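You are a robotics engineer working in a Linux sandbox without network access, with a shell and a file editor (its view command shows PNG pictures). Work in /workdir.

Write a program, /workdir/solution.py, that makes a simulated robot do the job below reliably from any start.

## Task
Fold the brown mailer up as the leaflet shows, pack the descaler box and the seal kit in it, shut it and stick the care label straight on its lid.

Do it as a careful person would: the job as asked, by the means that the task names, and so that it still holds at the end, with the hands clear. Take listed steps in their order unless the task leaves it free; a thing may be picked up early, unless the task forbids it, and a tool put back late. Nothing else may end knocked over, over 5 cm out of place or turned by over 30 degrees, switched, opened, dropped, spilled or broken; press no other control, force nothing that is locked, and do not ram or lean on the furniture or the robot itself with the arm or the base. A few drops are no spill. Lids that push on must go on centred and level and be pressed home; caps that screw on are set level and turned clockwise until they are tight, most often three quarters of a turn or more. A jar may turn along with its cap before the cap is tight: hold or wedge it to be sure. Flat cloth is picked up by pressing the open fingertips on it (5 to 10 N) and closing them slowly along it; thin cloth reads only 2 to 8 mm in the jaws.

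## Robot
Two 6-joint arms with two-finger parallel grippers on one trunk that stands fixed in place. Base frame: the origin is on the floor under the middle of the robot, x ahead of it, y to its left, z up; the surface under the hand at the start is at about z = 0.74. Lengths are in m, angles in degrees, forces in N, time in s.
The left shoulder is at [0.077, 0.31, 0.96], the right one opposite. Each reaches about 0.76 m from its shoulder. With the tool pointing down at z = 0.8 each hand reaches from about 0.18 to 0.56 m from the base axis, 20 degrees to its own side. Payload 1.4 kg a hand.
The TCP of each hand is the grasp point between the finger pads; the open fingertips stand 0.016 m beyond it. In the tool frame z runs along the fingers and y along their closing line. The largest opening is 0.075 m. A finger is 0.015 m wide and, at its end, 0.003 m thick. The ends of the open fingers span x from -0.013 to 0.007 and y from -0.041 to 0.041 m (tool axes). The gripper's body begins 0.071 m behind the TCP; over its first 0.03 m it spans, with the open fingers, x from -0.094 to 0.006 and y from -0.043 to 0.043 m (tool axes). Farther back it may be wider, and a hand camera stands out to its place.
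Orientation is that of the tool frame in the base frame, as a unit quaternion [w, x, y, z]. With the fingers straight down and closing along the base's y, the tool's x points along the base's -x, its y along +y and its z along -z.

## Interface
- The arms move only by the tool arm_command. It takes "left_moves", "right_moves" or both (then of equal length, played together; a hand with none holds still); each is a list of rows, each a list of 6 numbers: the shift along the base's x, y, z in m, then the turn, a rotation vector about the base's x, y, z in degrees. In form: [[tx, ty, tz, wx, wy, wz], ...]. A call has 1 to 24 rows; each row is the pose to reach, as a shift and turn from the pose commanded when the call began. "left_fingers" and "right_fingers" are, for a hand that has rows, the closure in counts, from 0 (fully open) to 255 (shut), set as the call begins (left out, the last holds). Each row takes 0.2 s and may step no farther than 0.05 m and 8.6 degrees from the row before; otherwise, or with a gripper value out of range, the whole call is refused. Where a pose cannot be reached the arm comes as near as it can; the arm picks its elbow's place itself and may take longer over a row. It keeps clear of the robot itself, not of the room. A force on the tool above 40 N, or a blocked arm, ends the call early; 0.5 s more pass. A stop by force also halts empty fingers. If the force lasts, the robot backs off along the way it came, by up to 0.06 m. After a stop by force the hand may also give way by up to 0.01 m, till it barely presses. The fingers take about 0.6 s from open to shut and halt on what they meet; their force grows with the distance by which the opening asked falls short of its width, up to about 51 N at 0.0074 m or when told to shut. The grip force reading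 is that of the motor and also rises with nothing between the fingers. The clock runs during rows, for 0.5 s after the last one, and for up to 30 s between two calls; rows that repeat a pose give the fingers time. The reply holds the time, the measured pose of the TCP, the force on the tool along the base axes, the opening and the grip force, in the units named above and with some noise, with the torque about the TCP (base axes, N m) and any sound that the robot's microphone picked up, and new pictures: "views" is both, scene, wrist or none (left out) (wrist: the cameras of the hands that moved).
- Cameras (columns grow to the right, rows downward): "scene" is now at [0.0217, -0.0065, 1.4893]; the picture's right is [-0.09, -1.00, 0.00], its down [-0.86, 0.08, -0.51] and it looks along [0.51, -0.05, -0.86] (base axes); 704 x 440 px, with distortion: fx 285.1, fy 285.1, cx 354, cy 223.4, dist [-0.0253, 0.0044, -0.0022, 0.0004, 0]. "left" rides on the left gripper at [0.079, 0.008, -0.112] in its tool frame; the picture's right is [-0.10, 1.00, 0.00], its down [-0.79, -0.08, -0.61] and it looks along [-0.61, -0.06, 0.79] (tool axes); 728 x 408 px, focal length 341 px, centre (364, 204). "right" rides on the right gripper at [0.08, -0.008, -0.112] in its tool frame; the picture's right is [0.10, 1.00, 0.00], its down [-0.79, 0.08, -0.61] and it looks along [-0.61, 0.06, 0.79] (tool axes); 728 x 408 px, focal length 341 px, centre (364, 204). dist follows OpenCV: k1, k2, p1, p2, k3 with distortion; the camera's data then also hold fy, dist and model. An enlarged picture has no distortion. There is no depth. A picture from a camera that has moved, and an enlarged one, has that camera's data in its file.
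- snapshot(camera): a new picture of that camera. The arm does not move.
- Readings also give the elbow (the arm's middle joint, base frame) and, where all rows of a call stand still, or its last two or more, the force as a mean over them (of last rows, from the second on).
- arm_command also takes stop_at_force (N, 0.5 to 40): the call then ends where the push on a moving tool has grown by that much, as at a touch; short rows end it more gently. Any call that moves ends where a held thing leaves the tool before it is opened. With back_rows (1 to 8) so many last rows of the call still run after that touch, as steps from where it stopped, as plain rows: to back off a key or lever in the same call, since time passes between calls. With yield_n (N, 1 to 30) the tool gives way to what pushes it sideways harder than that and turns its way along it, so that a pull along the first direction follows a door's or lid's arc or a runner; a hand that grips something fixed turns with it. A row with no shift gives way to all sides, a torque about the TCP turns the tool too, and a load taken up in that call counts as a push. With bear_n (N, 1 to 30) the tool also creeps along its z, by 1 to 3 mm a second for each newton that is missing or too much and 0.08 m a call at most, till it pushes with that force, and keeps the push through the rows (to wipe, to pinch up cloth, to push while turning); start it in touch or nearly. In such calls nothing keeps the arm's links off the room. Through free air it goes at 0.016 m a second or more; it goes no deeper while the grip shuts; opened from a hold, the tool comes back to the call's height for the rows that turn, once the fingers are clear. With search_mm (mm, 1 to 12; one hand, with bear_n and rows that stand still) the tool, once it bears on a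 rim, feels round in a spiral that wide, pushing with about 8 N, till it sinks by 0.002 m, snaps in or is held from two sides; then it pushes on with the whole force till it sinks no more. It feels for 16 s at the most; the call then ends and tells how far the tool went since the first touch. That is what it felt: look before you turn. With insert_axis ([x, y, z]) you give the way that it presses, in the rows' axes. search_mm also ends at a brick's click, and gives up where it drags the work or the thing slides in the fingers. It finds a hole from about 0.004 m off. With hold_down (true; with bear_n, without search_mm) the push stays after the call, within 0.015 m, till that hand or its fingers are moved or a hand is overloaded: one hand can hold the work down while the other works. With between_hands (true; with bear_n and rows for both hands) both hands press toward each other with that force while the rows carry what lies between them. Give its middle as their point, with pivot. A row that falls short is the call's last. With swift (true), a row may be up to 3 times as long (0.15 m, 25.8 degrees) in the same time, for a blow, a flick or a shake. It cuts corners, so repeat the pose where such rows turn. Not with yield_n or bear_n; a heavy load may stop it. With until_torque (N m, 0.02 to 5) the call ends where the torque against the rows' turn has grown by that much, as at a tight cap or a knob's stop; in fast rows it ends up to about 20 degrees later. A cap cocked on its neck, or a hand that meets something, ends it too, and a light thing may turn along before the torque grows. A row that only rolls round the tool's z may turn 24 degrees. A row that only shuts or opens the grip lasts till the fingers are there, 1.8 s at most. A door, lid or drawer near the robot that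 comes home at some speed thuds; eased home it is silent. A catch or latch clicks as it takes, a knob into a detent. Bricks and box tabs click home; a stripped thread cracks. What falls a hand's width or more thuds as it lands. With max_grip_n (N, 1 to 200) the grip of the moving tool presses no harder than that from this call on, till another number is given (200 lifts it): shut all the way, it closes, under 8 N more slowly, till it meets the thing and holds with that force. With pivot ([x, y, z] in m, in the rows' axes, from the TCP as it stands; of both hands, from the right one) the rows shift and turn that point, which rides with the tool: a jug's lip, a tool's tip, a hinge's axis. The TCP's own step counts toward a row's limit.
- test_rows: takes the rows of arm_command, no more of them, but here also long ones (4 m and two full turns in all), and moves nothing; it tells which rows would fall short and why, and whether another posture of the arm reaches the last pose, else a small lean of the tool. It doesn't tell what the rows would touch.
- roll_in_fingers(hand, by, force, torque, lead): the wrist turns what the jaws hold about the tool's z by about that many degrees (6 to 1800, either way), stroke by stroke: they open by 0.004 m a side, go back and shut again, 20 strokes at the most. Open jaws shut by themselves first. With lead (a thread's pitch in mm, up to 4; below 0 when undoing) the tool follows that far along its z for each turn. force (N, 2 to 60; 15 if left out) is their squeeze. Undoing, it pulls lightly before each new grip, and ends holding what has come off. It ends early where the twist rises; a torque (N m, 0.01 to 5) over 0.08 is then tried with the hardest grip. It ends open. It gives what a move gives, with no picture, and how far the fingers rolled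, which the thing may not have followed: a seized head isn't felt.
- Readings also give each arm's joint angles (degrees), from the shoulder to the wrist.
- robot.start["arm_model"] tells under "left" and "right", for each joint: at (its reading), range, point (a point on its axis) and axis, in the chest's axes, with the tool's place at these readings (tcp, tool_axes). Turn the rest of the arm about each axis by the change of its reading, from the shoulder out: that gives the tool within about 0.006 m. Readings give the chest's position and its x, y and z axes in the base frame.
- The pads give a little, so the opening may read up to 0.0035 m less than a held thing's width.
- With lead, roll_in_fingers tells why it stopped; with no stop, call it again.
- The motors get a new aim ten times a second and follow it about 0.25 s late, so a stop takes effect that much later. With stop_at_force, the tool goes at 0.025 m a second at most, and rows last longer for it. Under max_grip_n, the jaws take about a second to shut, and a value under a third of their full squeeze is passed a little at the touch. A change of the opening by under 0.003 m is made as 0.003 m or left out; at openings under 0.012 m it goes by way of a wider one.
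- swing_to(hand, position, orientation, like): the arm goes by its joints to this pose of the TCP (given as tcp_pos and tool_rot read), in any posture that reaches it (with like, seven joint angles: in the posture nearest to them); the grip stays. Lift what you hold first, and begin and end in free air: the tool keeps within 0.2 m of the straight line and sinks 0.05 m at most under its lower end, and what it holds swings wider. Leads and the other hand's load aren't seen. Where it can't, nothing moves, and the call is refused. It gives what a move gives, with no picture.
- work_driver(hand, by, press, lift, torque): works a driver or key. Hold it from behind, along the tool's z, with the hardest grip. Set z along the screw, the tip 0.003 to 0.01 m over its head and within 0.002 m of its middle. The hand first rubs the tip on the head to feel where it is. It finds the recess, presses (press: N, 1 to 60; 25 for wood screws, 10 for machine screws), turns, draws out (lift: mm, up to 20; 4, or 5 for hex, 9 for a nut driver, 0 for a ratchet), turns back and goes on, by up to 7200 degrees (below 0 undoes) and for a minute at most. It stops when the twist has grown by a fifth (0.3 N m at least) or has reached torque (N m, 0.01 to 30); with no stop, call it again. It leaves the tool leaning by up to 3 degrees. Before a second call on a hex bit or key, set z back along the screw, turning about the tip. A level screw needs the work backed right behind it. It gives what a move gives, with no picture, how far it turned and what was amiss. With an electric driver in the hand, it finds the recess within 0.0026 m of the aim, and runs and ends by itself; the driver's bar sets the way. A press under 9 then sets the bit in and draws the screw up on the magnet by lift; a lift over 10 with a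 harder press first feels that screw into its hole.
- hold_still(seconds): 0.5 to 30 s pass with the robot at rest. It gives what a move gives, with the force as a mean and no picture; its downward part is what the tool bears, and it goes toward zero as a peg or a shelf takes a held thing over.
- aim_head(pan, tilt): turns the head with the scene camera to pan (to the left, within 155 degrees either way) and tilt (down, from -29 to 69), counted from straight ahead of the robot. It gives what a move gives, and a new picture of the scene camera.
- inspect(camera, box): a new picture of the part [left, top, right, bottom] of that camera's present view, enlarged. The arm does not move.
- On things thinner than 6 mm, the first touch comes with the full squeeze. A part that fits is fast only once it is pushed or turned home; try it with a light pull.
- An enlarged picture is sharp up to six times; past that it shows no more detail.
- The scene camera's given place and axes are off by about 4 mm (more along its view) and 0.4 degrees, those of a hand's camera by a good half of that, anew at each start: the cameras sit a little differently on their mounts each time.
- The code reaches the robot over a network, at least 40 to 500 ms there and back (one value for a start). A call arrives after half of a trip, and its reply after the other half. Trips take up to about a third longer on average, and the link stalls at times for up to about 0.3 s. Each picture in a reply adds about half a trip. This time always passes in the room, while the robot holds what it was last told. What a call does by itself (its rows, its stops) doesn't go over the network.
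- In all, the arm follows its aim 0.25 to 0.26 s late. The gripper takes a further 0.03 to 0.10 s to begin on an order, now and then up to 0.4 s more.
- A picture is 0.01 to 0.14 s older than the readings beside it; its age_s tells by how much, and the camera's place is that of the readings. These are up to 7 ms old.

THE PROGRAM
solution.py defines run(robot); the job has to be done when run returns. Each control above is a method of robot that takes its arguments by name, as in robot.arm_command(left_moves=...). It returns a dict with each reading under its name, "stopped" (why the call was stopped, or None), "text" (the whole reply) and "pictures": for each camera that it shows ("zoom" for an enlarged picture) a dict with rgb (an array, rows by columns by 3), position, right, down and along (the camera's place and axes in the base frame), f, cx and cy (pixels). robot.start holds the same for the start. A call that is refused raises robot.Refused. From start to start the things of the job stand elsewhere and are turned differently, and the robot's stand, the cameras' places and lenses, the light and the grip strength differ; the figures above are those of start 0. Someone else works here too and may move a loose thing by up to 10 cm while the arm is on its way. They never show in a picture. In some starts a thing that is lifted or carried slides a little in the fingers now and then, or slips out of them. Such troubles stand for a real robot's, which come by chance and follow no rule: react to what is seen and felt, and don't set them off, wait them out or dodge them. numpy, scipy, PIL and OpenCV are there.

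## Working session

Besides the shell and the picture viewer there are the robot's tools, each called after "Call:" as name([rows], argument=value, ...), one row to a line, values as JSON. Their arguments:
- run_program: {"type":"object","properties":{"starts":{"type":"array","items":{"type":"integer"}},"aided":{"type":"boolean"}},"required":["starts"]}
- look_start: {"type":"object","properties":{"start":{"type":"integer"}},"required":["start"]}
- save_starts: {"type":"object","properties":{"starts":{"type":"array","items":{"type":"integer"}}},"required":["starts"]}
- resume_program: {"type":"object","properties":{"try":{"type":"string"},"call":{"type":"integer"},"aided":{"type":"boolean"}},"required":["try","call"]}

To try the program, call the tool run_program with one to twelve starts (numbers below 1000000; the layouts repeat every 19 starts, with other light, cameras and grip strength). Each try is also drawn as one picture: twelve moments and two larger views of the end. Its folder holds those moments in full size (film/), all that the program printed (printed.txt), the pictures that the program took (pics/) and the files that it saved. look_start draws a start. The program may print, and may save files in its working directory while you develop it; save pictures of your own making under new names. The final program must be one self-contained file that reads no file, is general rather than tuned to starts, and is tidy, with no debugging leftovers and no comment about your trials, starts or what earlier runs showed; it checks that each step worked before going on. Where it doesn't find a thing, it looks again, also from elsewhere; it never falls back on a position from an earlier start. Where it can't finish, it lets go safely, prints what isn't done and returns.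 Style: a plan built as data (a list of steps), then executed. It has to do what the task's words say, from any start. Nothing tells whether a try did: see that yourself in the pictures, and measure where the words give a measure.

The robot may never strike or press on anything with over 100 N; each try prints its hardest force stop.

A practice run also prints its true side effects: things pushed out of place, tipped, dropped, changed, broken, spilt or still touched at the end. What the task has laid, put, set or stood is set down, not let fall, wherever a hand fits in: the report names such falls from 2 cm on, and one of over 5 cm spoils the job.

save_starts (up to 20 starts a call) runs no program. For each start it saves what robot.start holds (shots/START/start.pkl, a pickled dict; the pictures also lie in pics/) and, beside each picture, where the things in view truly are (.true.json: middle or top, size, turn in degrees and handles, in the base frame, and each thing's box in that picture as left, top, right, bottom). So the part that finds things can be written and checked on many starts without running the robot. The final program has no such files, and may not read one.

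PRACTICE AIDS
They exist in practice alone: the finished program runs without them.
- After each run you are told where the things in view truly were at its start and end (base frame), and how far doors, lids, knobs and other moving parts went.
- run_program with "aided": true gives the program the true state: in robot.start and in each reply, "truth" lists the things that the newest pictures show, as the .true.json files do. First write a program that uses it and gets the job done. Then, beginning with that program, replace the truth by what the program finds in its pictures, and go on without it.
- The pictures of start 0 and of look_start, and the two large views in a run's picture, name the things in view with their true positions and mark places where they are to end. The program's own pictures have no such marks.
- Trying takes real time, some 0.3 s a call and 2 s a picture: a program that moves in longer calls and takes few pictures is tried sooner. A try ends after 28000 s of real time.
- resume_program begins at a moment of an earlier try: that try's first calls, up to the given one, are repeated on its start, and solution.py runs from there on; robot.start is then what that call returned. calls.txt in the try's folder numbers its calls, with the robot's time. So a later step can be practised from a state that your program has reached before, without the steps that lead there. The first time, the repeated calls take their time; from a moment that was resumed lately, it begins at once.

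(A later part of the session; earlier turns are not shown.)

```bash
cd /workdir; ls; wc -l src/*.py solution.py; cat src/[a-y]_*.py | cmp - solution.py && echo same; ls runs | tail -12
```

```text
__pycache__
b.sh
exp
last.sh
lib
mk.sh
pics
runs
scratch
shots
solution.py
src
start0
tools
   222 src/a_geometry.py
   158 src/b_arm.py
   222 src/c_motion.py
   309 src/d_vision.py
   467 src/e_moves.py
   240 src/f_room.py
   497 src/g_job.py
   128 src/z_dev.py
  2115 solution.py
  4358 total
same
096_start204
096_start208
097_start209
097_start210
097_start212
097_start216
097_start220
097_start222
097_start224
097_start227
098_start1005
098_start1006
```

View /workdir/runs/098_start1005/film.png

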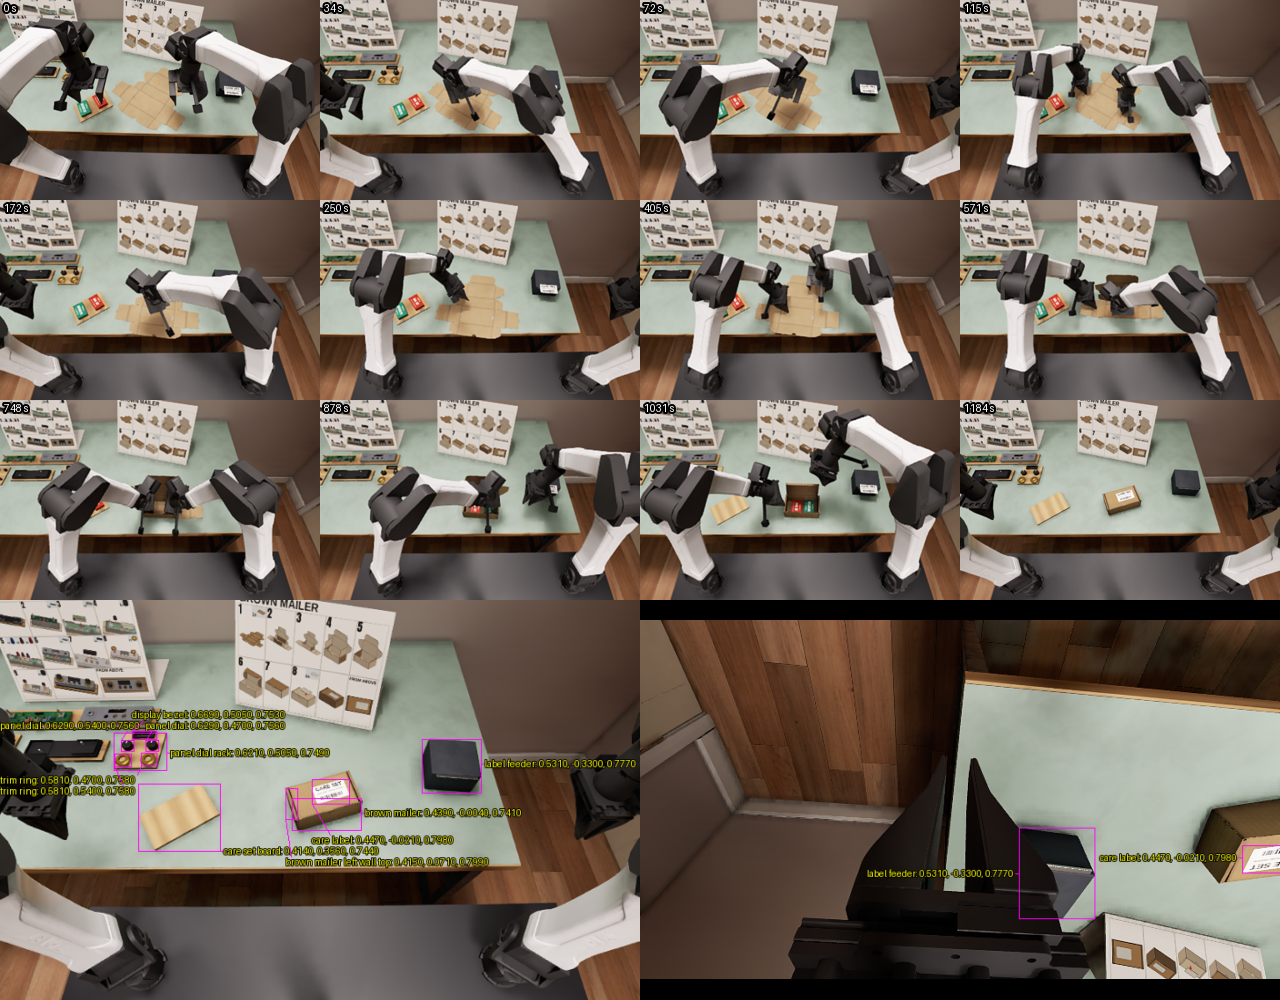

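Call:
run_program(starts=[1007,1008,1009,1010,1011,1012,1013,1014,1015,1016])

```text
start 1007: the program ran to its end; ended at 1207 s after 508 calls; force stops 0; side effects: none; picture: runs/099_start1007/film.png
truly, at the start (base frame, m): brown mailer middle [0.326, -0.061, 0.741], turned -56.0 degrees; descaler box middle [0.409, 0.203, 0.757], turned -75.0 degrees; brown mailer inside top [0.329, -0.058, 0.742], turned -56.0 degrees; seal kit middle [0.489, 0.228, 0.757], turned -70.0 degrees; care label middle [0.295, -0.404, 0.815], turned -91.0 degrees; brown mailer left back ear middle [0.331, 0.062, 0.741], turned to 0.0 degrees (shut 90.0, open 0.0); brown mailer front wall middle [0.264, -0.102, 0.741], turned to 0.0 degrees (shut 90.0, open 0.0); brown mailer right front ear middle [0.32, -0.183, 0.741], turned to -0.0 degrees (shut 90.0, open 0.0); brown mailer left lid wing middle [0.397, 0.101, 0.741], turned to 0.0 degrees (shut 90.0, open 0.0); brown mailer right outer wall middle [0.387, -0.152, 0.741], turned to -0.0 degrees (shut 90.0, open 0.0); brown mailer left wall top middle [0.247, 0.056, 0.741], turned to -0.0 degrees (shut 90.0, open 0.0); brown mailer left outer wall middle [0.264, 0.03, 0.741], turned to -0.0 degrees (shut 90.0, open 0.0); brown mailer left inner wall middle [0.229, 0.082, 0.741], turned to -0.0 degrees (shut 90.0, open 0.0); brown mailer right wall top middle [0.405, -0.178, 0.741], turned to -0.0 degrees (shut 90.0, open 0.0); brown mailer back wall middle [0.388, -0.019, 0.741], turned to -0.0 degrees (shut 90.0, open 0.0); brown mailer right back ear middle [0.441, -0.101, 0.741], turned to 0.0 degrees (shut 90.0, open 0.0)
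truly, at the end (base frame, m): brown mailer middle [0.394, -0.058, 0.741], turned -78.0 degrees; seal kit middle [0.39, -0.03, 0.751], turned 12.0 degrees; care label middle [0.398, -0.076, 0.798], turned -78.0 degrees; label feeder middle [0.355, -0.405, 0.777], turned -91.0 degrees; trim ring middle [0.481, 0.44, 0.758], turned -90.0 degrees; trim ring middle [0.481, 0.37, 0.758], turned -90.0 degrees; panel dial middle [0.529, 0.44, 0.756], turned -90.0 degrees; panel dial rack middle [0.521, 0.405, 0.749], turned -90.0 degrees; panel dial middle [0.529, 0.37, 0.756], turned -90.0 degrees; care set board middle [0.441, 0.247, 0.744], turned -73.0 degrees; display bezel middle [0.569, 0.405, 0.753], turned -90.0 degrees; brown mailer right front ear middle [0.384, -0.14, 0.768], turned to 89.8 degrees (shut 90.0, open 0.0); brown mailer right wall top middle [0.41, -0.135, 0.799], turned to 90.6 degrees (shut 90.0, open 0.0); brown mailer right outer wall middle [0.411, -0.137, 0.77], turned to 89.6 degrees (shut 90.0, open 0.0); brown mailer right inner wall middle [0.41, -0.132, 0.771], turned to 88.7 degrees (shut 90.0, open 0.0); brown mailer right lid wing middle [0.409, -0.126, 0.776], turned to 96.2 degrees (shut 90.0, open 0.0)
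truly, parts that move: brown mailer left back ear turns from 90 (shut) to 0 (open) degrees: 0 at the start, -30.7 to 166.1 on the way, 90 at the end; brown mailer front wall turns from 90 (shut) to 0 (open) degrees: 0 at the start, 0 to 154.7 on the way, 89.3 at the end; brown mailer right front ear turns from 90 (shut) to 0 (open) degrees: -0 at the start, -32.9 to 168.6 on the way, 89.8 at the end; brown mailer left lid wing turns from 90 (shut) to 0 (open) degrees: 0 at the start, -4.3 to 172 on the way, 96.2 at the end; brown mailer right outer wall turns from 90 (shut) to 0 (open) degrees: -0 at the start, -0.2 to 90.5 on the way, 89.6 at the end; brown mailer left wall top turns from 90 (shut) to 0 (open) degrees: -0 at the start, -0 to 101.9 on the way, 93.8 at the end; brown mailer left outer wall turns from 90 (shut) to 0 (open) degrees: -0 at the start, -0.4 to 90.5 on the way, 89.6 at the end; brown mailer left inner wall turns from 90 (shut) to 0 (open) degrees: -0 at the start, -0 to 109.3 on the way, 85.5 at the end
Trying again to press the label on, as arm_command was refused: the controller broke the call off; the robot may have moved.
Stopped, as arm_command was refused: the controller broke the call off; the robot may have moved. Not done: press the label on; take the hands away.

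start 1008: the program ran to its end; ended at 1135 s after 462 calls; force stops 0; side effects: none; picture: runs/099_start1008/film.png
truly, at the start (base frame, m): brown mailer middle [0.408, -0.038, 0.741], turned -104.0 degrees; descaler box middle [0.562, 0.267, 0.757], turned 16.0 degrees; brown mailer inside top [0.412, -0.039, 0.742], turned -104.0 degrees; seal kit middle [0.535, 0.347, 0.757], turned 21.0 degrees; care label middle [0.431, -0.333, 0.815], turned -98.0 degrees; brown mailer right front ear middle [0.314, -0.116, 0.741], turned to -0.0 degrees (shut 90.0, open 0.0); brown mailer right outer wall middle [0.382, -0.145, 0.741], turned to -0.0 degrees (shut 90.0, open 0.0); brown mailer front wall middle [0.336, -0.021, 0.741], turned to 0.0 degrees (shut 90.0, open 0.0); brown mailer right wall top middle [0.375, -0.176, 0.741], turned to -0.0 degrees (shut 90.0, open 0.0); brown mailer right inner wall middle [0.368, -0.205, 0.741], turned to -0.0 degrees (shut 90.0, open 0.0); brown mailer right back ear middle [0.456, -0.151, 0.741], turned to 0.0 degrees (shut 90.0, open 0.0); brown mailer back wall middle [0.481, -0.056, 0.741], turned to -0.0 degrees (shut 90.0, open 0.0); brown mailer left front ear middle [0.36, 0.074, 0.741], turned to -0.0 degrees (shut 90.0, open 0.0); brown mailer left outer wall middle [0.434, 0.069, 0.741], turned to -0.0 degrees (shut 90.0, open 0.0); brown mailer right lid wing middle [0.531, -0.165, 0.741], turned to 0.0 degrees (shut 90.0, open 0.0); brown mailer left back ear middle [0.503, 0.04, 0.741], turned to 0.0 degrees (shut 90.0, open 0.0)
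truly, at the end (base frame, m): brown mailer middle [0.403, -0.003, 0.741], turned -79.0 degrees; seal kit middle [0.4, 0.025, 0.751], turned 11.0 degrees; care label middle [0.405, -0.02, 0.798], turned -80.0 degrees; label feeder middle [0.491, -0.342, 0.777], turned -98.0 degrees; trim ring middle [0.581, 0.47, 0.758], turned -90.0 degrees; trim ring middle [0.581, 0.54, 0.758], turned -90.0 degrees; care set board middle [0.548, 0.307, 0.744], turned 19.0 degrees; panel dial rack middle [0.621, 0.505, 0.749], turned -90.0 degrees; panel dial middle [0.629, 0.47, 0.756], turned -90.0 degrees; panel dial middle [0.629, 0.54, 0.756], turned -90.0 degrees; display bezel middle [0.669, 0.505, 0.753], turned -90.0 degrees; brown mailer left wall top middle [0.388, 0.074, 0.799], turned to 92.0 degrees (shut 90.0, open 0.0); brown mailer right front ear middle [0.391, -0.085, 0.768], turned to 89.9 degrees (shut 90.0, open 0.0); brown mailer right wall top middle [0.417, -0.08, 0.799], turned to 94.3 degrees (shut 90.0, open 0.0); brown mailer left outer wall middle [0.388, 0.077, 0.77], turned to 89.6 degrees (shut 90.0, open 0.0); brown mailer left front ear middle [0.362, 0.069, 0.768], turned to 89.9 degrees (shut 90.0, open 0.0)
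truly, parts that move: brown mailer right front ear turns from 90 (shut) to 0 (open) degrees: -0 at the start, -27.5 to 171.7 on the way, 89.9 at the end; brown mailer right outer wall turns from 90 (shut) to 0 (open) degrees: -0 at the start, -0.2 to 90.5 on the way, 89.6 at the end; brown mailer front wall turns from 90 (shut) to 0 (open) degrees: 0 at the start, 0 to 153.4 on the way, 89.3 at the end; brown mailer right wall top turns from 90 (shut) to 0 (open) degrees: -0 at the start, -0 to 102.5 on the way, 94.3 at the end; brown mailer right inner wall turns from 90 (shut) to 0 (open) degrees: -0 at the start, -0 to 108.3 on the way, 85 at the end; brown mailer right back ear turns from 90 (shut) to 0 (open) degrees: 0 at the start, -15.3 to 165.6 on the way, 90 at the end; brown mailer back wall turns from 90 (shut) to 0 (open) degrees: -0 at the start, -0 to 148.1 on the way, 91.1 at the end; brown mailer left front ear turns from 90 (shut) to 0 (open) degrees: -0 at the start, -27.5 to 170.2 on the way, 89.9 at the end
The mailer is folded, packed, shut and labelled.

start 1009: the program ran to its end; ended at 1221 s after 469 calls; force stops 0; side effects: none; picture: runs/099_start1009/film.png
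truly, at the start (base frame, m): brown mailer middle [0.33, -0.107, 0.741], turned -94.0 degrees; descaler box middle [0.275, 0.246, 0.757], turned -111.0 degrees; brown mailer inside top [0.334, -0.107, 0.742], turned -94.0 degrees; seal kit middle [0.355, 0.22, 0.757], turned -106.0 degrees; care label middle [0.321, -0.427, 0.815], turned -99.0 degrees; brown mailer left inner wall middle [0.342, 0.065, 0.741], turned to -0.0 degrees (shut 90.0, open 0.0); brown mailer left wall top middle [0.34, 0.034, 0.741], turned to -0.0 degrees (shut 90.0, open 0.0); brown mailer left outer wall middle [0.338, 0.003, 0.741], turned to -0.0 degrees (shut 90.0, open 0.0); brown mailer left front ear middle [0.264, -0.004, 0.741], turned to -0.0 degrees (shut 90.0, open 0.0); care set board middle [0.315, 0.233, 0.744], turned -108.0 degrees; brown mailer left back ear middle [0.41, -0.014, 0.741], turned to 0.0 degrees (shut 90.0, open 0.0); brown mailer right outer wall middle [0.323, -0.217, 0.741], turned to -0.0 degrees (shut 90.0, open 0.0); brown mailer right wall top middle [0.32, -0.248, 0.741], turned to -0.0 degrees (shut 90.0, open 0.0); brown mailer right inner wall middle [0.318, -0.278, 0.741], turned to -0.0 degrees (shut 90.0, open 0.0); brown mailer right front ear middle [0.25, -0.2, 0.741], turned to -0.0 degrees (shut 90.0, open 0.0); brown mailer right back ear middle [0.396, -0.21, 0.741], turned to 0.0 degrees (shut 90.0, open 0.0)
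truly, at the end (base frame, m): brown mailer middle [0.392, -0.055, 0.741], turned -79.0 degrees; seal kit middle [0.391, -0.028, 0.751], turned -169.0 degrees; care label middle [0.399, -0.073, 0.798], turned -80.0 degrees; label feeder middle [0.381, -0.437, 0.777], turned -99.0 degrees; trim ring middle [0.481, 0.44, 0.758], turned -90.0 degrees; trim ring middle [0.481, 0.37, 0.758], turned -90.0 degrees; care set board middle [0.315, 0.233, 0.744], turned -108.0 degrees; panel dial middle [0.529, 0.44, 0.756], turned -90.0 degrees; panel dial rack middle [0.521, 0.405, 0.749], turned -90.0 degrees; panel dial middle [0.529, 0.37, 0.756], turned -90.0 degrees; display bezel middle [0.569, 0.405, 0.753], turned -90.0 degrees; brown mailer right wall top middle [0.408, -0.132, 0.799], turned to 94.6 degrees (shut 90.0, open 0.0); brown mailer right front ear middle [0.382, -0.137, 0.768], turned to 89.9 degrees (shut 90.0, open 0.0); brown mailer right outer wall middle [0.408, -0.135, 0.77], turned to 89.6 degrees (shut 90.0, open 0.0); brown mailer right inner wall middle [0.407, -0.13, 0.77], turned to 84.6 degrees (shut 90.0, open 0.0); brown mailer right lid wing middle [0.406, -0.123, 0.776], turned to 98.1 degrees (shut 90.0, open 0.0)
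truly, parts that move: brown mailer left inner wall turns from 90 (shut) to 0 (open) degrees: -0 at the start, -0 to 108 on the way, 84.2 at the end; brown mailer left wall top turns from 90 (shut) to 0 (open) degrees: -0 at the start, -0 to 101.2 on the way, 95.1 at the end; brown mailer left outer wall turns from 90 (shut) to 0 (open) degrees: -0 at the start, -0.2 to 90.5 on the way, 89.6 at the end; brown mailer left front ear turns from 90 (shut) to 0 (open) degrees: -0 at the start, -31 to 170.5 on the way, 89.9 at the end; brown mailer left back ear turns from 90 (shut) to 0 (open) degrees: 0 at the start, -27.7 to 166 on the way, 90 at the end; brown mailer right outer wall turns from 90 (shut) to 0 (open) degrees: -0 at the start, -0.1 to 90.6 on the way, 89.6 at the end; brown mailer right wall top turns from 90 (shut) to 0 (open) degrees: -0 at the start, -0 to 102.5 on the way, 94.6 at the end; brown mailer right inner wall turns from 90 (shut) to 0 (open) degrees: -0 at the start, -0 to 105.5 on the way, 84.6 at the end
The mailer is folded, packed, shut and labelled.

start 1010: the program ran to its end; ended at 1160 s after 467 calls; force stops 0; side effects: none; picture: runs/099_start1010/film.png
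truly, at the start (base frame, m): brown mailer middle [0.454, -0.038, 0.741], turned -109.0 degrees; descaler box middle [0.484, 0.392, 0.757], turned -164.0 degrees; brown mailer inside top [0.458, -0.039, 0.742], turned -109.0 degrees; seal kit middle [0.51, 0.312, 0.757], turned -159.0 degrees; care label middle [0.539, -0.341, 0.815], turned -83.0 degrees; brown mailer left front ear middle [0.417, 0.079, 0.741], turned to -0.0 degrees (shut 90.0, open 0.0); brown mailer left inner wall middle [0.51, 0.125, 0.741], turned to -0.0 degrees (shut 90.0, open 0.0); brown mailer left wall top middle [0.5, 0.096, 0.741], turned to -0.0 degrees (shut 90.0, open 0.0); brown mailer left outer wall middle [0.49, 0.066, 0.741], turned to -0.0 degrees (shut 90.0, open 0.0); brown mailer front wall middle [0.383, -0.013, 0.741], turned to 0.0 degrees (shut 90.0, open 0.0); care set board middle [0.497, 0.352, 0.744], turned -162.0 degrees; brown mailer left back ear middle [0.555, 0.031, 0.741], turned to 0.0 degrees (shut 90.0, open 0.0); brown mailer right front ear middle [0.353, -0.106, 0.741], turned to -0.0 degrees (shut 90.0, open 0.0); brown mailer back wall middle [0.525, -0.062, 0.741], turned to -0.0 degrees (shut 90.0, open 0.0); brown mailer right inner wall middle [0.398, -0.2, 0.741], turned to -0.0 degrees (shut 90.0, open 0.0); brown mailer left lid wing middle [0.626, 0.002, 0.741], turned to 0.0 degrees (shut 90.0, open 0.0)
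truly, at the end (base frame, m): brown mailer middle [0.405, -0.034, 0.741], turned -96.0 degrees; seal kit middle [0.411, -0.005, 0.751], turned 174.0 degrees; care label middle [0.528, -0.333, 0.779], turned 7.0 degrees; care set board middle [0.497, 0.352, 0.744], turned -162.0 degrees; label feeder middle [0.598, -0.334, 0.777], turned -83.0 degrees; brown mailer right wall top middle [0.396, -0.112, 0.799], turned to 90.9 degrees (shut 90.0, open 0.0); trim ring middle [0.631, 0.47, 0.758], turned -90.0 degrees; trim ring middle [0.631, 0.54, 0.758], turned -90.0 degrees; brown mailer right front ear middle [0.37, -0.109, 0.768], turned to 90.0 degrees (shut 90.0, open 0.0); brown mailer right outer wall middle [0.396, -0.114, 0.77], turned to 89.6 degrees (shut 90.0, open 0.0); brown mailer right inner wall middle [0.396, -0.109, 0.771], turned to 88.4 degrees (shut 90.0, open 0.0); brown mailer right lid wing middle [0.398, -0.103, 0.776], turned to 97.9 degrees (shut 90.0, open 0.0); panel dial rack middle [0.671, 0.505, 0.749], turned -90.0 degrees; panel dial middle [0.679, 0.47, 0.756], turned -90.0 degrees
truly, parts that move: brown mailer left front ear turns from 90 (shut) to 0 (open) degrees: -0 at the start, -27.5 to 168 on the way, 90 at the end; brown mailer left inner wall turns from 90 (shut) to 0 (open) degrees: -0 at the start, -0 to 108.5 on the way, 89.3 at the end; brown mailer left wall top turns from 90 (shut) to 0 (open) degrees: -0 at the start, -0 to 97.4 on the way, 89.9 at the end; brown mailer left outer wall turns from 90 (shut) to 0 (open) degrees: -0 at the start, -0.6 to 90.6 on the way, 89.6 at the end; brown mailer front wall turns from 90 (shut) to 0 (open) degrees: 0 at the start, 0 to 153.1 on the way, 89.3 at the end; brown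 mailer left back ear turns from 90 (shut) to 0 (open) degrees: 0 at the start, -15.1 to 168.6 on the way, 90 at the end; brown mailer right front ear turns from 90 (shut) to 0 (open) degrees: -0 at the start, -27.5 to 171 on the way, 90 at the end; brown mailer back wall turns from 90 (shut) to 0 (open) degrees: -0 at the start, -0 to 148.1 on the way, 91.1 at the end
Trying again to press the label on, as the label does not lie straight on the lid.
Stopped, as the label does not lie straight on the lid. Not done: press the label on; take the hands away.

start 1011: the program ran to its end; ended at 743 s after 276 calls; force stops 0; side effects: cs board was pushed out of place; picture: runs/099_start1011/film.png
truly, at the start (base frame, m): brown mailer middle [0.384, -0.026, 0.741], turned -110.0 degrees; descaler box middle [0.403, 0.204, 0.759], turned -22.0 degrees; brown mailer inside top [0.387, -0.027, 0.742], turned -110.0 degrees; seal kit middle [0.431, 0.283, 0.758], turned -17.0 degrees; care label middle [0.494, -0.383, 0.815], turned -126.0 degrees; brown mailer right front ear middle [0.282, -0.094, 0.741], turned to -0.0 degrees (shut 90.0, open 0.0); brown mailer right outer wall middle [0.346, -0.129, 0.741], turned to -0.0 degrees (shut 90.0, open 0.0); brown mailer right wall top middle [0.336, -0.159, 0.741], turned to 0.0 degrees (shut 90.0, open 0.0); brown mailer front wall middle [0.313, -0.001, 0.741], turned to 0.1 degrees (shut 90.0, open 0.0); brown mailer right inner wall middle [0.326, -0.188, 0.741], turned to 0.0 degrees (shut 90.0, open 0.0); brown mailer right back ear middle [0.419, -0.143, 0.741], turned to -0.0 degrees (shut 90.0, open 0.0); brown mailer back wall middle [0.454, -0.051, 0.741], turned to -0.1 degrees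 (shut 90.0, open 0.0); brown mailer left front ear middle [0.348, 0.091, 0.741], turned to 0.0 degrees (shut 90.0, open 0.0); brown mailer right lid wing middle [0.492, -0.164, 0.741], turned to -0.0 degrees (shut 90.0, open 0.0); brown mailer left outer wall middle [0.421, 0.078, 0.741], turned to 0.0 degrees (shut 90.0, open 0.0); brown mailer lid middle [0.524, -0.076, 0.741], turned to 0.0 degrees (shut 90.0, open 0.0)
truly, at the end (base frame, m): brown mailer middle [0.373, -0.126, 0.741], turned -93.0 degrees; descaler box middle [0.31, 0.062, 0.759], turned -64.0 degrees; brown mailer inside top [0.377, -0.126, 0.742], turned -93.0 degrees; seal kit middle [0.415, 0.09, 0.759], turned -62.0 degrees; care label middle [0.494, -0.383, 0.815], turned -126.0 degrees; brown mailer right inner wall middle [0.363, -0.297, 0.741], turned to -0.0 degrees (shut 90.0, open 0.0); brown mailer right wall top middle [0.365, -0.267, 0.741], turned to 0.4 degrees (shut 90.0, open 0.0); brown mailer right front ear middle [0.295, -0.219, 0.741], turned to 0.0 degrees (shut 90.0, open 0.0); brown mailer right outer wall middle [0.367, -0.236, 0.741], turned to 0.1 degrees (shut 90.0, open 0.0); label feeder middle [0.542, -0.419, 0.777], turned -126.0 degrees; brown mailer right back ear middle [0.441, -0.228, 0.741], turned to 0.1 degrees (shut 90.0, open 0.0); trim ring middle [0.581, 0.44, 0.758], turned -90.0 degrees; trim ring middle [0.581, 0.37, 0.758], turned -90.0 degrees; brown mailer right lid wing middle [0.517, -0.228, 0.741], turned to 0.0 degrees (shut 90.0, open 0.0); panel dial middle [0.629, 0.44, 0.756], turned -90.0 degrees; panel dial rack middle [0.621, 0.405, 0.749], turned -90.0 degrees
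truly, parts that move: brown mailer right front ear turns from 90 (shut) to 0 (open) degrees: -0 at the start, -0 to -0 on the way, 0 at the end; brown mailer right outer wall turns from 90 (shut) to 0 (open) degrees: -0 at the start, -0 to 0.1 on the way, 0.1 at the end; brown mailer right wall top turns from 90 (shut) to 0 (open) degrees: 0 at the start, 0 to 0.5 on the way, 0.4 at the end; brown mailer front wall turns from 90 (shut) to 0 (open) degrees: 0.1 at the start, 0 to 0.1 on the way, 0 at the end; brown mailer right inner wall turns from 90 (shut) to 0 (open) degrees: 0 at the start, 0 to 0 on the way, -0 at the end; brown mailer right back ear turns from 90 (shut) to 0 (open) degrees: -0 at the start, -0 to 0.1 on the way, 0.1 at the end; brown mailer back wall turns from 90 (shut) to 0 (open) degrees: -0.1 at the start, -0.1 to 0 on the way, -0.1 at the end; brown mailer left front ear turns from 90 (shut) to 0 (open) degrees: 0 at the start, 0 to 0.3 on the way, -0 at the end
Trying again to pry up the left side flap, as the left inner wall does not stay where it was folded.
Stopped, as the left inner wall does not stay where it was folded. Not done: pry up the left side flap; pry up the right side flap; pry up the front wall; pry up the right lid wing; raise the lid; fold up the back wall; straighten the right lid wing; make room for folding the walls; fold up the front wall; fold in the right back ear; fold in the right front ear; fold in the left back ear; fold in the left front ear; set the back wall upright; roll the left side wall; roll the right side wall; make room for packing and shutting; pack the descaler box; pack the seal kit; square the goods in the tray; turn the left lid wing forward; fold in the left lid wing; turn the right lid wing forward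; fold in the right lid wing; crease the tuck flap; shut the lid; stick the label on the lid; press the label on; take the hands away.

start 1012: the program ran to its end; ended at 1283 s after 481 calls; force stops 0; side effects: none; picture: runs/099_start1012/film.png
truly, at the start (base frame, m): brown mailer middle [0.375, 0.059, 0.741], turned -96.0 degrees; descaler box middle [0.374, 0.29, 0.759], turned -8.0 degrees; brown mailer inside top [0.379, 0.058, 0.742], turned -96.0 degrees; seal kit middle [0.382, 0.373, 0.758], turned -3.0 degrees; care label middle [0.474, -0.271, 0.815], turned -115.0 degrees; brown mailer right front ear middle [0.292, -0.03, 0.741], turned to -0.0 degrees (shut 90.0, open 0.0); brown mailer right outer wall middle [0.363, -0.05, 0.741], turned to -0.0 degrees (shut 90.0, open 0.0); brown mailer right wall top middle [0.36, -0.082, 0.741], turned to 0.0 degrees (shut 90.0, open 0.0); care set board middle [0.378, 0.331, 0.745], turned -6.0 degrees; brown mailer right inner wall middle [0.356, -0.112, 0.741], turned to 0.0 degrees (shut 90.0, open 0.0); brown mailer front wall middle [0.301, 0.067, 0.741], turned to 0.0 degrees (shut 90.0, open 0.0); brown mailer left inner wall middle [0.395, 0.23, 0.741], turned to -0.1 degrees (shut 90.0, open 0.0); brown mailer left wall top middle [0.391, 0.199, 0.741], turned to -0.1 degrees (shut 90.0, open 0.0); brown mailer right back ear middle [0.437, -0.047, 0.741], turned to -0.0 degrees (shut 90.0, open 0.0); brown mailer left outer wall middle [0.388, 0.168, 0.741], turned to 0.1 degrees (shut 90.0, open 0.0); brown mailer left front ear middle [0.314, 0.165, 0.741], turned to -0.0 degrees (shut 90.0, open 0.0)
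truly, at the end (base frame, m): brown mailer middle [0.409, 0.024, 0.741], turned -75.0 degrees; seal kit middle [0.404, 0.051, 0.751], turned 15.0 degrees; care label middle [0.416, 0.003, 0.798], turned -76.0 degrees; care set board middle [0.38, 0.362, 0.744], turned -6.0 degrees; trim ring middle [0.531, 0.47, 0.758], turned -90.0 degrees; trim ring middle [0.531, 0.54, 0.758], turned -90.0 degrees; label feeder middle [0.528, -0.296, 0.777], turned -115.0 degrees; panel dial rack middle [0.571, 0.505, 0.749], turned -90.0 degrees; panel dial middle [0.579, 0.47, 0.756], turned -90.0 degrees; panel dial middle [0.579, 0.54, 0.756], turned -90.0 degrees; display bezel middle [0.619, 0.505, 0.753], turned -90.0 degrees; brown mailer left wall top middle [0.389, 0.1, 0.799], turned to 88.1 degrees (shut 90.0, open 0.0); brown mailer left outer wall middle [0.389, 0.102, 0.77], turned to 89.6 degrees (shut 90.0, open 0.0); brown mailer left front ear middle [0.364, 0.093, 0.768], turned to 89.9 degrees (shut 90.0, open 0.0); brown mailer left inner wall middle [0.39, 0.097, 0.771], turned to 91.2 degrees (shut 90.0, open 0.0); brown mailer left lid wing middle [0.392, 0.091, 0.776], turned to 98.2 degrees (shut 90.0, open 0.0)
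truly, parts that move: brown mailer right front ear turns from 90 (shut) to 0 (open) degrees: -0 at the start, -21.7 to 171.8 on the way, 90 at the end; brown mailer right outer wall turns from 90 (shut) to 0 (open) degrees: -0 at the start, -0.2 to 90.5 on the way, 89.6 at the end; brown mailer right wall top turns from 90 (shut) to 0 (open) degrees: 0 at the start, 0 to 102.8 on the way, 93.2 at the end; brown mailer right inner wall turns from 90 (shut) to 0 (open) degrees: 0 at the start, 0 to 109.8 on the way, 86.1 at the end; brown mailer front wall turns from 90 (shut) to 0 (open) degrees: 0 at the start, 0 to 150.5 on the way, 89.3 at the end; brown mailer left inner wall turns from 90 (shut) to 0 (open) degrees: -0.1 at the start, -0.1 to 109.7 on the way, 91.2 at the end; brown mailer left wall top turns from 90 (shut) to 0 (open) degrees: -0.1 at the start, -0.1 to 95.6 on the way, 88.1 at the end; brown mailer right back ear turns from 90 (shut) to 0 (open) degrees: -0 at the start, -24.7 to 165.9 on the way, 90 at the end
The mailer is folded, packed, shut and labelled.

start 1013: the program ran to its end; ended at 1264 s after 500 calls; force stops 0; side effects: none; picture: runs/099_start1013/film.png
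truly, at the start (base frame, m): brown mailer middle [0.416, 0.016, 0.741], turned -106.0 degrees; descaler box middle [0.398, 0.265, 0.758], turned -105.0 degrees; brown mailer inside top [0.42, 0.015, 0.742], turned -106.0 degrees; seal kit middle [0.48, 0.248, 0.758], turned -100.0 degrees; care label middle [0.523, -0.354, 0.815], turned -107.0 degrees; brown mailer right front ear middle [0.319, -0.059, 0.741], turned to 0.0 degrees (shut 90.0, open 0.0); brown mailer right outer wall middle [0.386, -0.09, 0.741], turned to 0.0 degrees (shut 90.0, open 0.0); brown mailer right wall top middle [0.377, -0.12, 0.741], turned to -0.0 degrees (shut 90.0, open 0.0); brown mailer right inner wall middle [0.369, -0.15, 0.741], turned to -0.0 degrees (shut 90.0, open 0.0); brown mailer left front ear middle [0.372, 0.13, 0.741], turned to -0.0 degrees (shut 90.0, open 0.0); care set board middle [0.439, 0.256, 0.745], turned -102.0 degrees; brown mailer front wall middle [0.344, 0.036, 0.741], turned to 0.0 degrees (shut 90.0, open 0.0); brown mailer left inner wall middle [0.462, 0.181, 0.741], turned to -0.1 degrees (shut 90.0, open 0.0); brown mailer left wall top middle [0.454, 0.152, 0.741], turned to -0.1 degrees (shut 90.0, open 0.0); brown mailer right back ear middle [0.459, -0.099, 0.741], turned to 0.0 degrees (shut 90.0, open 0.0); brown mailer left outer wall middle [0.446, 0.122, 0.741], turned to 0.1 degrees (shut 90.0, open 0.0)
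truly, at the end (base frame, m): brown mailer middle [0.389, -0.053, 0.741], turned -76.0 degrees; seal kit middle [0.387, -0.025, 0.751], turned -166.0 degrees; care label middle [0.397, -0.076, 0.798], turned -77.0 degrees; care set board middle [0.444, 0.281, 0.744], turned -103.0 degrees; trim ring middle [0.581, 0.49, 0.758], turned -90.0 degrees; trim ring middle [0.581, 0.42, 0.758], turned -90.0 degrees; label feeder middle [0.58, -0.372, 0.777], turned -107.0 degrees; brown mailer right front ear middle [0.382, -0.136, 0.768], turned to 89.9 degrees (shut 90.0, open 0.0); brown mailer right wall top middle [0.408, -0.13, 0.799], turned to 95.1 degrees (shut 90.0, open 0.0); panel dial rack middle [0.621, 0.455, 0.749], turned -90.0 degrees; panel dial middle [0.629, 0.49, 0.756], turned -90.0 degrees; panel dial middle [0.629, 0.42, 0.756], turned -90.0 degrees; brown mailer right outer wall middle [0.408, -0.132, 0.77], turned to 89.6 degrees (shut 90.0, open 0.0); brown mailer right inner wall middle [0.407, -0.127, 0.77], turned to 84.1 degrees (shut 90.0, open 0.0); brown mailer right lid wing middle [0.406, -0.121, 0.776], turned to 96.8 degrees (shut 90.0, open 0.0); display bezel middle [0.669, 0.455, 0.753], turned -90.0 degrees
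truly, parts that move: brown mailer right front ear turns from 90 (shut) to 0 (open) degrees: 0 at the start, -27.5 to 172 on the way, 89.9 at the end; brown mailer right outer wall turns from 90 (shut) to 0 (open) degrees: 0 at the start, -0.2 to 90.5 on the way, 89.6 at the end; brown mailer right wall top turns from 90 (shut) to 0 (open) degrees: -0 at the start, -0 to 102.7 on the way, 95.1 at the end; brown mailer right inner wall turns from 90 (shut) to 0 (open) degrees: -0 at the start, -0 to 103.5 on the way, 84.1 at the end; brown mailer left front ear turns from 90 (shut) to 0 (open) degrees: -0 at the start, -27.5 to 168.7 on the way, 89.8 at the end; brown mailer front wall turns from 90 (shut) to 0 (open) degrees: 0 at the start, 0 to 153.2 on the way, 89.3 at the end; brown mailer left inner wall turns from 90 (shut) to 0 (open) degrees: -0.1 at the start, -0.4 to 110.2 on the way, 91.2 at the end; brown mailer left wall top turns from 90 (shut) to 0 (open) degrees: -0.1 at the start, -0.3 to 91.9 on the way, 88.1 at the end
The mailer is folded, packed, shut and labelled.

start 1014: the program ran to its end; ended at 1119 s after 467 calls; force stops 0; side effects: none; picture: runs/099_start1014/film.png
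truly, at the start (base frame, m): brown mailer middle [0.383, -0.033, 0.741], turned -57.0 degrees; descaler box middle [0.499, 0.327, 0.757], turned 82.0 degrees; brown mailer inside top [0.387, -0.031, 0.742], turned -57.0 degrees; seal kit middle [0.415, 0.335, 0.757], turned 88.0 degrees; care label middle [0.389, -0.364, 0.815], turned -62.0 degrees; brown mailer front wall middle [0.321, -0.074, 0.741], turned to 0.0 degrees (shut 90.0, open 0.0); brown mailer right front ear middle [0.376, -0.155, 0.741], turned to -0.0 degrees (shut 90.0, open 0.0); brown mailer left inner wall middle [0.289, 0.11, 0.741], turned to -0.0 degrees (shut 90.0, open 0.0); brown mailer left back ear middle [0.39, 0.089, 0.741], turned to 0.0 degrees (shut 90.0, open 0.0); brown mailer left wall top middle [0.306, 0.085, 0.741], turned to -0.0 degrees (shut 90.0, open 0.0); brown mailer left lid wing middle [0.456, 0.127, 0.741], turned to 0.0 degrees (shut 90.0, open 0.0); brown mailer left front ear middle [0.268, 0.009, 0.741], turned to -0.0 degrees (shut 90.0, open 0.0); brown mailer left outer wall middle [0.323, 0.059, 0.741], turned to -0.0 degrees (shut 90.0, open 0.0); brown mailer right outer wall middle [0.444, -0.125, 0.741], turned to -0.0 degrees (shut 90.0, open 0.0); brown mailer right wall top middle [0.461, -0.151, 0.741], turned to -0.0 degrees (shut 90.0, open 0.0); care set board middle [0.457, 0.331, 0.744], turned 85.0 degrees
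truly, at the end (base frame, m): brown mailer middle [0.423, 0.016, 0.741], turned -71.0 degrees; seal kit middle [0.414, 0.043, 0.751], turned 19.0 degrees; care label middle [0.431, -0.002, 0.798], turned -72.0 degrees; label feeder middle [0.442, -0.336, 0.777], turned -62.0 degrees; care set board middle [0.457, 0.331, 0.744], turned 85.0 degrees; trim ring middle [0.581, 0.47, 0.758], turned -90.0 degrees; trim ring middle [0.581, 0.54, 0.758], turned -90.0 degrees; panel dial rack middle [0.621, 0.505, 0.749], turned -90.0 degrees; panel dial middle [0.629, 0.47, 0.756], turned -90.0 degrees; panel dial middle [0.629, 0.54, 0.756], turned -90.0 degrees; brown mailer left wall top middle [0.398, 0.091, 0.799], turned to 95.1 degrees (shut 90.0, open 0.0); brown mailer left outer wall middle [0.397, 0.093, 0.77], turned to 89.6 degrees (shut 90.0, open 0.0); brown mailer left front ear middle [0.373, 0.082, 0.768], turned to 89.8 degrees (shut 90.0, open 0.0); brown mailer left inner wall middle [0.399, 0.088, 0.77], turned to 84.2 degrees (shut 90.0, open 0.0); brown mailer left lid wing middle [0.401, 0.083, 0.776], turned to 96.5 degrees (shut 90.0, open 0.0); display bezel middle [0.669, 0.505, 0.753], turned -90.0 degrees
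truly, parts that move: brown mailer front wall turns from 90 (shut) to 0 (open) degrees: 0 at the start, 0 to 152 on the way, 89.3 at the end; brown mailer right front ear turns from 90 (shut) to 0 (open) degrees: -0 at the start, -26 to 169 on the way, 89.8 at the end; brown mailer left inner wall turns from 90 (shut) to 0 (open) degrees: -0 at the start, -0 to 108.7 on the way, 84.2 at the end; brown mailer left back ear turns from 90 (shut) to 0 (open) degrees: 0 at the start, -30 to 167.1 on the way, 90 at the end; brown mailer left wall top turns from 90 (shut) to 0 (open) degrees: -0 at the start, -0 to 98.1 on the way, 95.1 at the end; brown mailer left lid wing turns from 90 (shut) to 0 (open) degrees: 0 at the start, -4.4 to 172 on the way, 96.5 at the end; brown mailer left front ear turns from 90 (shut) to 0 (open) degrees: -0 at the start, -26 to 167.9 on the way, 89.8 at the end; brown mailer left outer wall turns from 90 (shut) to 0 (open) degrees: -0 at the start, -0.5 to 90.5 on the way, 89.6 at the end
The mailer is folded, packed, shut and labelled.

start 1015: the program ran to its end; ended at 1164 s after 474 calls; force stops 0; side effects: none; picture: runs/099_start1015/film.png
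truly, at the start (base frame, m): brown mailer middle [0.401, -0.092, 0.741], turned -111.0 degrees; descaler box middle [0.488, 0.298, 0.757], turned -79.0 degrees; brown mailer inside top [0.405, -0.094, 0.742], turned -111.0 degrees; seal kit middle [0.57, 0.318, 0.757], turned -74.0 degrees; care label middle [0.465, -0.409, 0.815], turned -83.0 degrees; brown mailer right front ear middle [0.297, -0.158, 0.741], turned to -0.0 degrees (shut 90.0, open 0.0); brown mailer front wall middle [0.331, -0.065, 0.741], turned to 0.0 degrees (shut 90.0, open 0.0); brown mailer right outer wall middle [0.361, -0.195, 0.741], turned to -0.0 degrees (shut 90.0, open 0.0); brown mailer right wall top middle [0.35, -0.224, 0.741], turned to -0.0 degrees (shut 90.0, open 0.0); brown mailer right inner wall middle [0.339, -0.253, 0.741], turned to -0.0 degrees (shut 90.0, open 0.0); brown mailer left front ear middle [0.368, 0.026, 0.741], turned to -0.0 degrees (shut 90.0, open 0.0); brown mailer right back ear middle [0.434, -0.21, 0.741], turned to 0.0 degrees (shut 90.0, open 0.0); brown mailer back wall middle [0.471, -0.119, 0.741], turned to -0.0 degrees (shut 90.0, open 0.0); brown mailer left outer wall middle [0.441, 0.01, 0.741], turned to -0.0 degrees (shut 90.0, open 0.0); brown mailer left wall top middle [0.452, 0.04, 0.741], turned to -0.0 degrees (shut 90.0, open 0.0); brown mailer left back ear middle [0.505, -0.027, 0.741], turned to 0.0 degrees (shut 90.0, open 0.0)
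truly, at the end (base frame, m): brown mailer middle [0.429, -0.025, 0.741], turned -75.0 degrees; seal kit middle [0.42, -0.001, 0.751], turned 15.0 degrees; care label middle [0.436, -0.042, 0.798], turned -76.0 degrees; label feeder middle [0.525, -0.402, 0.777], turned -83.0 degrees; trim ring middle [0.581, 0.49, 0.758], turned -90.0 degrees; care set board middle [0.529, 0.308, 0.744], turned -76.0 degrees; trim ring middle [0.581, 0.42, 0.758], turned -90.0 degrees; panel dial rack middle [0.621, 0.455, 0.749], turned -90.0 degrees; panel dial middle [0.629, 0.49, 0.756], turned -90.0 degrees; panel dial middle [0.629, 0.42, 0.756], turned -90.0 degrees; brown mailer right front ear middle [0.424, -0.108, 0.768], turned to 89.9 degrees (shut 90.0, open 0.0); brown mailer right wall top middle [0.449, -0.102, 0.799], turned to 93.1 degrees (shut 90.0, open 0.0); display bezel middle [0.669, 0.455, 0.753], turned -90.0 degrees; brown mailer right outer wall middle [0.45, -0.104, 0.77], turned to 89.6 degrees (shut 90.0, open 0.0); brown mailer right inner wall middle [0.449, -0.099, 0.77], turned to 86.2 degrees (shut 90.0, open 0.0); brown mailer right lid wing middle [0.448, -0.093, 0.776], turned to 96.9 degrees (shut 90.0, open 0.0)
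truly, parts that move: brown mailer right front ear turns from 90 (shut) to 0 (open) degrees: -0 at the start, -28.9 to 172 on the way, 89.9 at the end; brown mailer front wall turns from 90 (shut) to 0 (open) degrees: 0 at the start, 0 to 153.8 on the way, 89.3 at the end; brown mailer right outer wall turns from 90 (shut) to 0 (open) degrees: -0 at the start, -0.1 to 90.5 on the way, 89.6 at the end; brown mailer right wall top turns from 90 (shut) to 0 (open) degrees: -0 at the start, -0 to 103.1 on the way, 93.1 at the end; brown mailer right inner wall turns from 90 (shut) to 0 (open) degrees: -0 at the start, -0 to 108.5 on the way, 86.2 at the end; brown mailer left front ear turns from 90 (shut) to 0 (open) degrees: -0 at the start, -28.9 to 171.3 on the way, 89.9 at the end; brown mailer right back ear turns from 90 (shut) to 0 (open) degrees: 0 at the start, -27.5 to 164.6 on the way, 90 at the end; brown mailer back wall turns from 90 (shut) to 0 (open) degrees: -0 at the start, -0 to 152.6 on the way, 91.1 at the end
The mailer is folded, packed, shut and labelled.

start 1016: the program ran to its end; ended at 1312 s after 548 calls; force stops 0; side effects: none; picture: runs/099_start1016/film.png
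truly, at the start (base frame, m): brown mailer middle [0.472, -0.019, 0.741], turned 130.0 degrees; descaler box middle [0.483, 0.251, 0.757], turned 53.0 degrees; brown mailer inside top [0.469, -0.022, 0.742], turned 130.0 degrees; seal kit middle [0.414, 0.298, 0.757], turned 58.0 degrees; care label middle [0.521, -0.323, 0.815], turned -98.0 degrees; brown mailer tuck flap middle [0.304, -0.161, 0.741], turned to -0.0 degrees (shut 90.0, open 0.0); brown mailer lid middle [0.358, -0.115, 0.741], turned to -0.0 degrees (shut 90.0, open 0.0); brown mailer right inner wall middle [0.361, 0.112, 0.741], turned to -0.0 degrees (shut 90.0, open 0.0); brown mailer right wall top middle [0.381, 0.089, 0.741], turned to -0.0 degrees (shut 90.0, open 0.0); brown mailer right lid wing middle [0.298, -0.044, 0.741], turned to 0.0 degrees (shut 90.0, open 0.0); brown mailer right outer wall middle [0.401, 0.065, 0.741], turned to -0.0 degrees (shut 90.0, open 0.0); brown mailer left lid wing middle [0.419, -0.187, 0.741], turned to 0.0 degrees (shut 90.0, open 0.0); brown mailer back wall middle [0.415, -0.068, 0.741], turned to -0.0 degrees (shut 90.0, open 0.0); brown mailer right back ear middle [0.353, 0.009, 0.741], turned to 0.0 degrees (shut 90.0, open 0.0); brown mailer right front ear middle [0.465, 0.103, 0.741], turned to -0.0 degrees (shut 90.0, open 0.0); brown mailer left back ear middle [0.48, -0.141, 0.741], turned to 0.0 degrees (shut 90.0, open 0.0)
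truly, at the end (base frame, m): brown mailer middle [0.426, -0.02, 0.741], turned -73.0 degrees; seal kit middle [0.423, 0.007, 0.751], turned 17.0 degrees; care label middle [0.432, -0.039, 0.798], turned -74.0 degrees; care set board middle [0.449, 0.274, 0.744], turned 56.0 degrees; trim ring middle [0.581, 0.49, 0.758], turned -90.0 degrees; trim ring middle [0.581, 0.42, 0.758], turned -90.0 degrees; label feeder middle [0.58, -0.331, 0.777], turned -98.0 degrees; panel dial rack middle [0.621, 0.455, 0.749], turned -90.0 degrees; panel dial middle [0.629, 0.49, 0.756], turned -90.0 degrees; panel dial middle [0.629, 0.42, 0.756], turned -90.0 degrees; brown mailer right front ear middle [0.424, -0.103, 0.768], turned to 89.8 degrees (shut 90.0, open 0.0); brown mailer right wall top middle [0.449, -0.096, 0.799], turned to 90.7 degrees (shut 90.0, open 0.0); display bezel middle [0.669, 0.455, 0.753], turned -90.0 degrees; brown mailer right outer wall middle [0.45, -0.098, 0.77], turned to 89.6 degrees (shut 90.0, open 0.0); brown mailer right inner wall middle [0.448, -0.093, 0.771], turned to 88.6 degrees (shut 90.0, open 0.0)
truly, parts that move: brown mailer tuck flap turns from 90 (shut) to 0 (open) degrees: -0 at the start, -4.2 to 118.3 on the way, 88.1 at the end; brown mailer lid turns from 90 (shut) to 0 (open) degrees: -0 at the start, -8.8 to 91.5 on the way, 91.5 at the end; brown mailer right inner wall turns from 90 (shut) to 0 (open) degrees: -0 at the start, -0.1 to 107.8 on the way, 88.6 at the end; brown mailer right wall top turns from 90 (shut) to 0 (open) degrees: -0 at the start, -0.1 to 102.8 on the way, 90.7 at the end; brown mailer right lid wing turns from 90 (shut) to 0 (open) degrees: 0 at the start, -37.1 to 172 on the way, 96.3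 at the end; brown mailer right outer wall turns from 90 (shut) to 0 (open) degrees: -0 at the start, -0.3 to 90.5 on the way, 89.6 at the end; brown mailer left lid wing turns from 90 (shut) to 0 (open) degrees: 0 at the start, -4.1 to 171.8 on the way, 96.3 at the end; brown mailer back wall turns from 90 (shut) to 0 (open) degrees: -0 at the start, -0 to 147.9 on the way, 91.1 at the end
The mailer is folded, packed, shut and labelled.
```

```bash
cd /workdir; ls runs/099_start1007; tail -12 runs/099_start1007/calls.txt | cut -c1-600; cat runs/099_start1007/printed.txt
```

```text
calls.txt
film
film.png
pics
printed.txt
solution.py
495 1184.3 s arm_command
496 1186.3 s arm_command
497 1187.0 s swing_to
498 1187.8 s swing_to
499 1189.4 s arm_command
500 1196.3 s arm_command
501 1198.3 s arm_command
502 1200.3 s arm_command
503 1201.1 s swing_to
504 1201.8 s swing_to
505 1203.4 s arm_command
506 1207.2 s arm_command
Trying again to press the label on, as arm_command was refused: the controller broke the call off; the robot may have moved.
Stopped, as arm_command was refused: the controller broke the call off; the robot may have moved. Not done: press the label on; take the hands away.
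```

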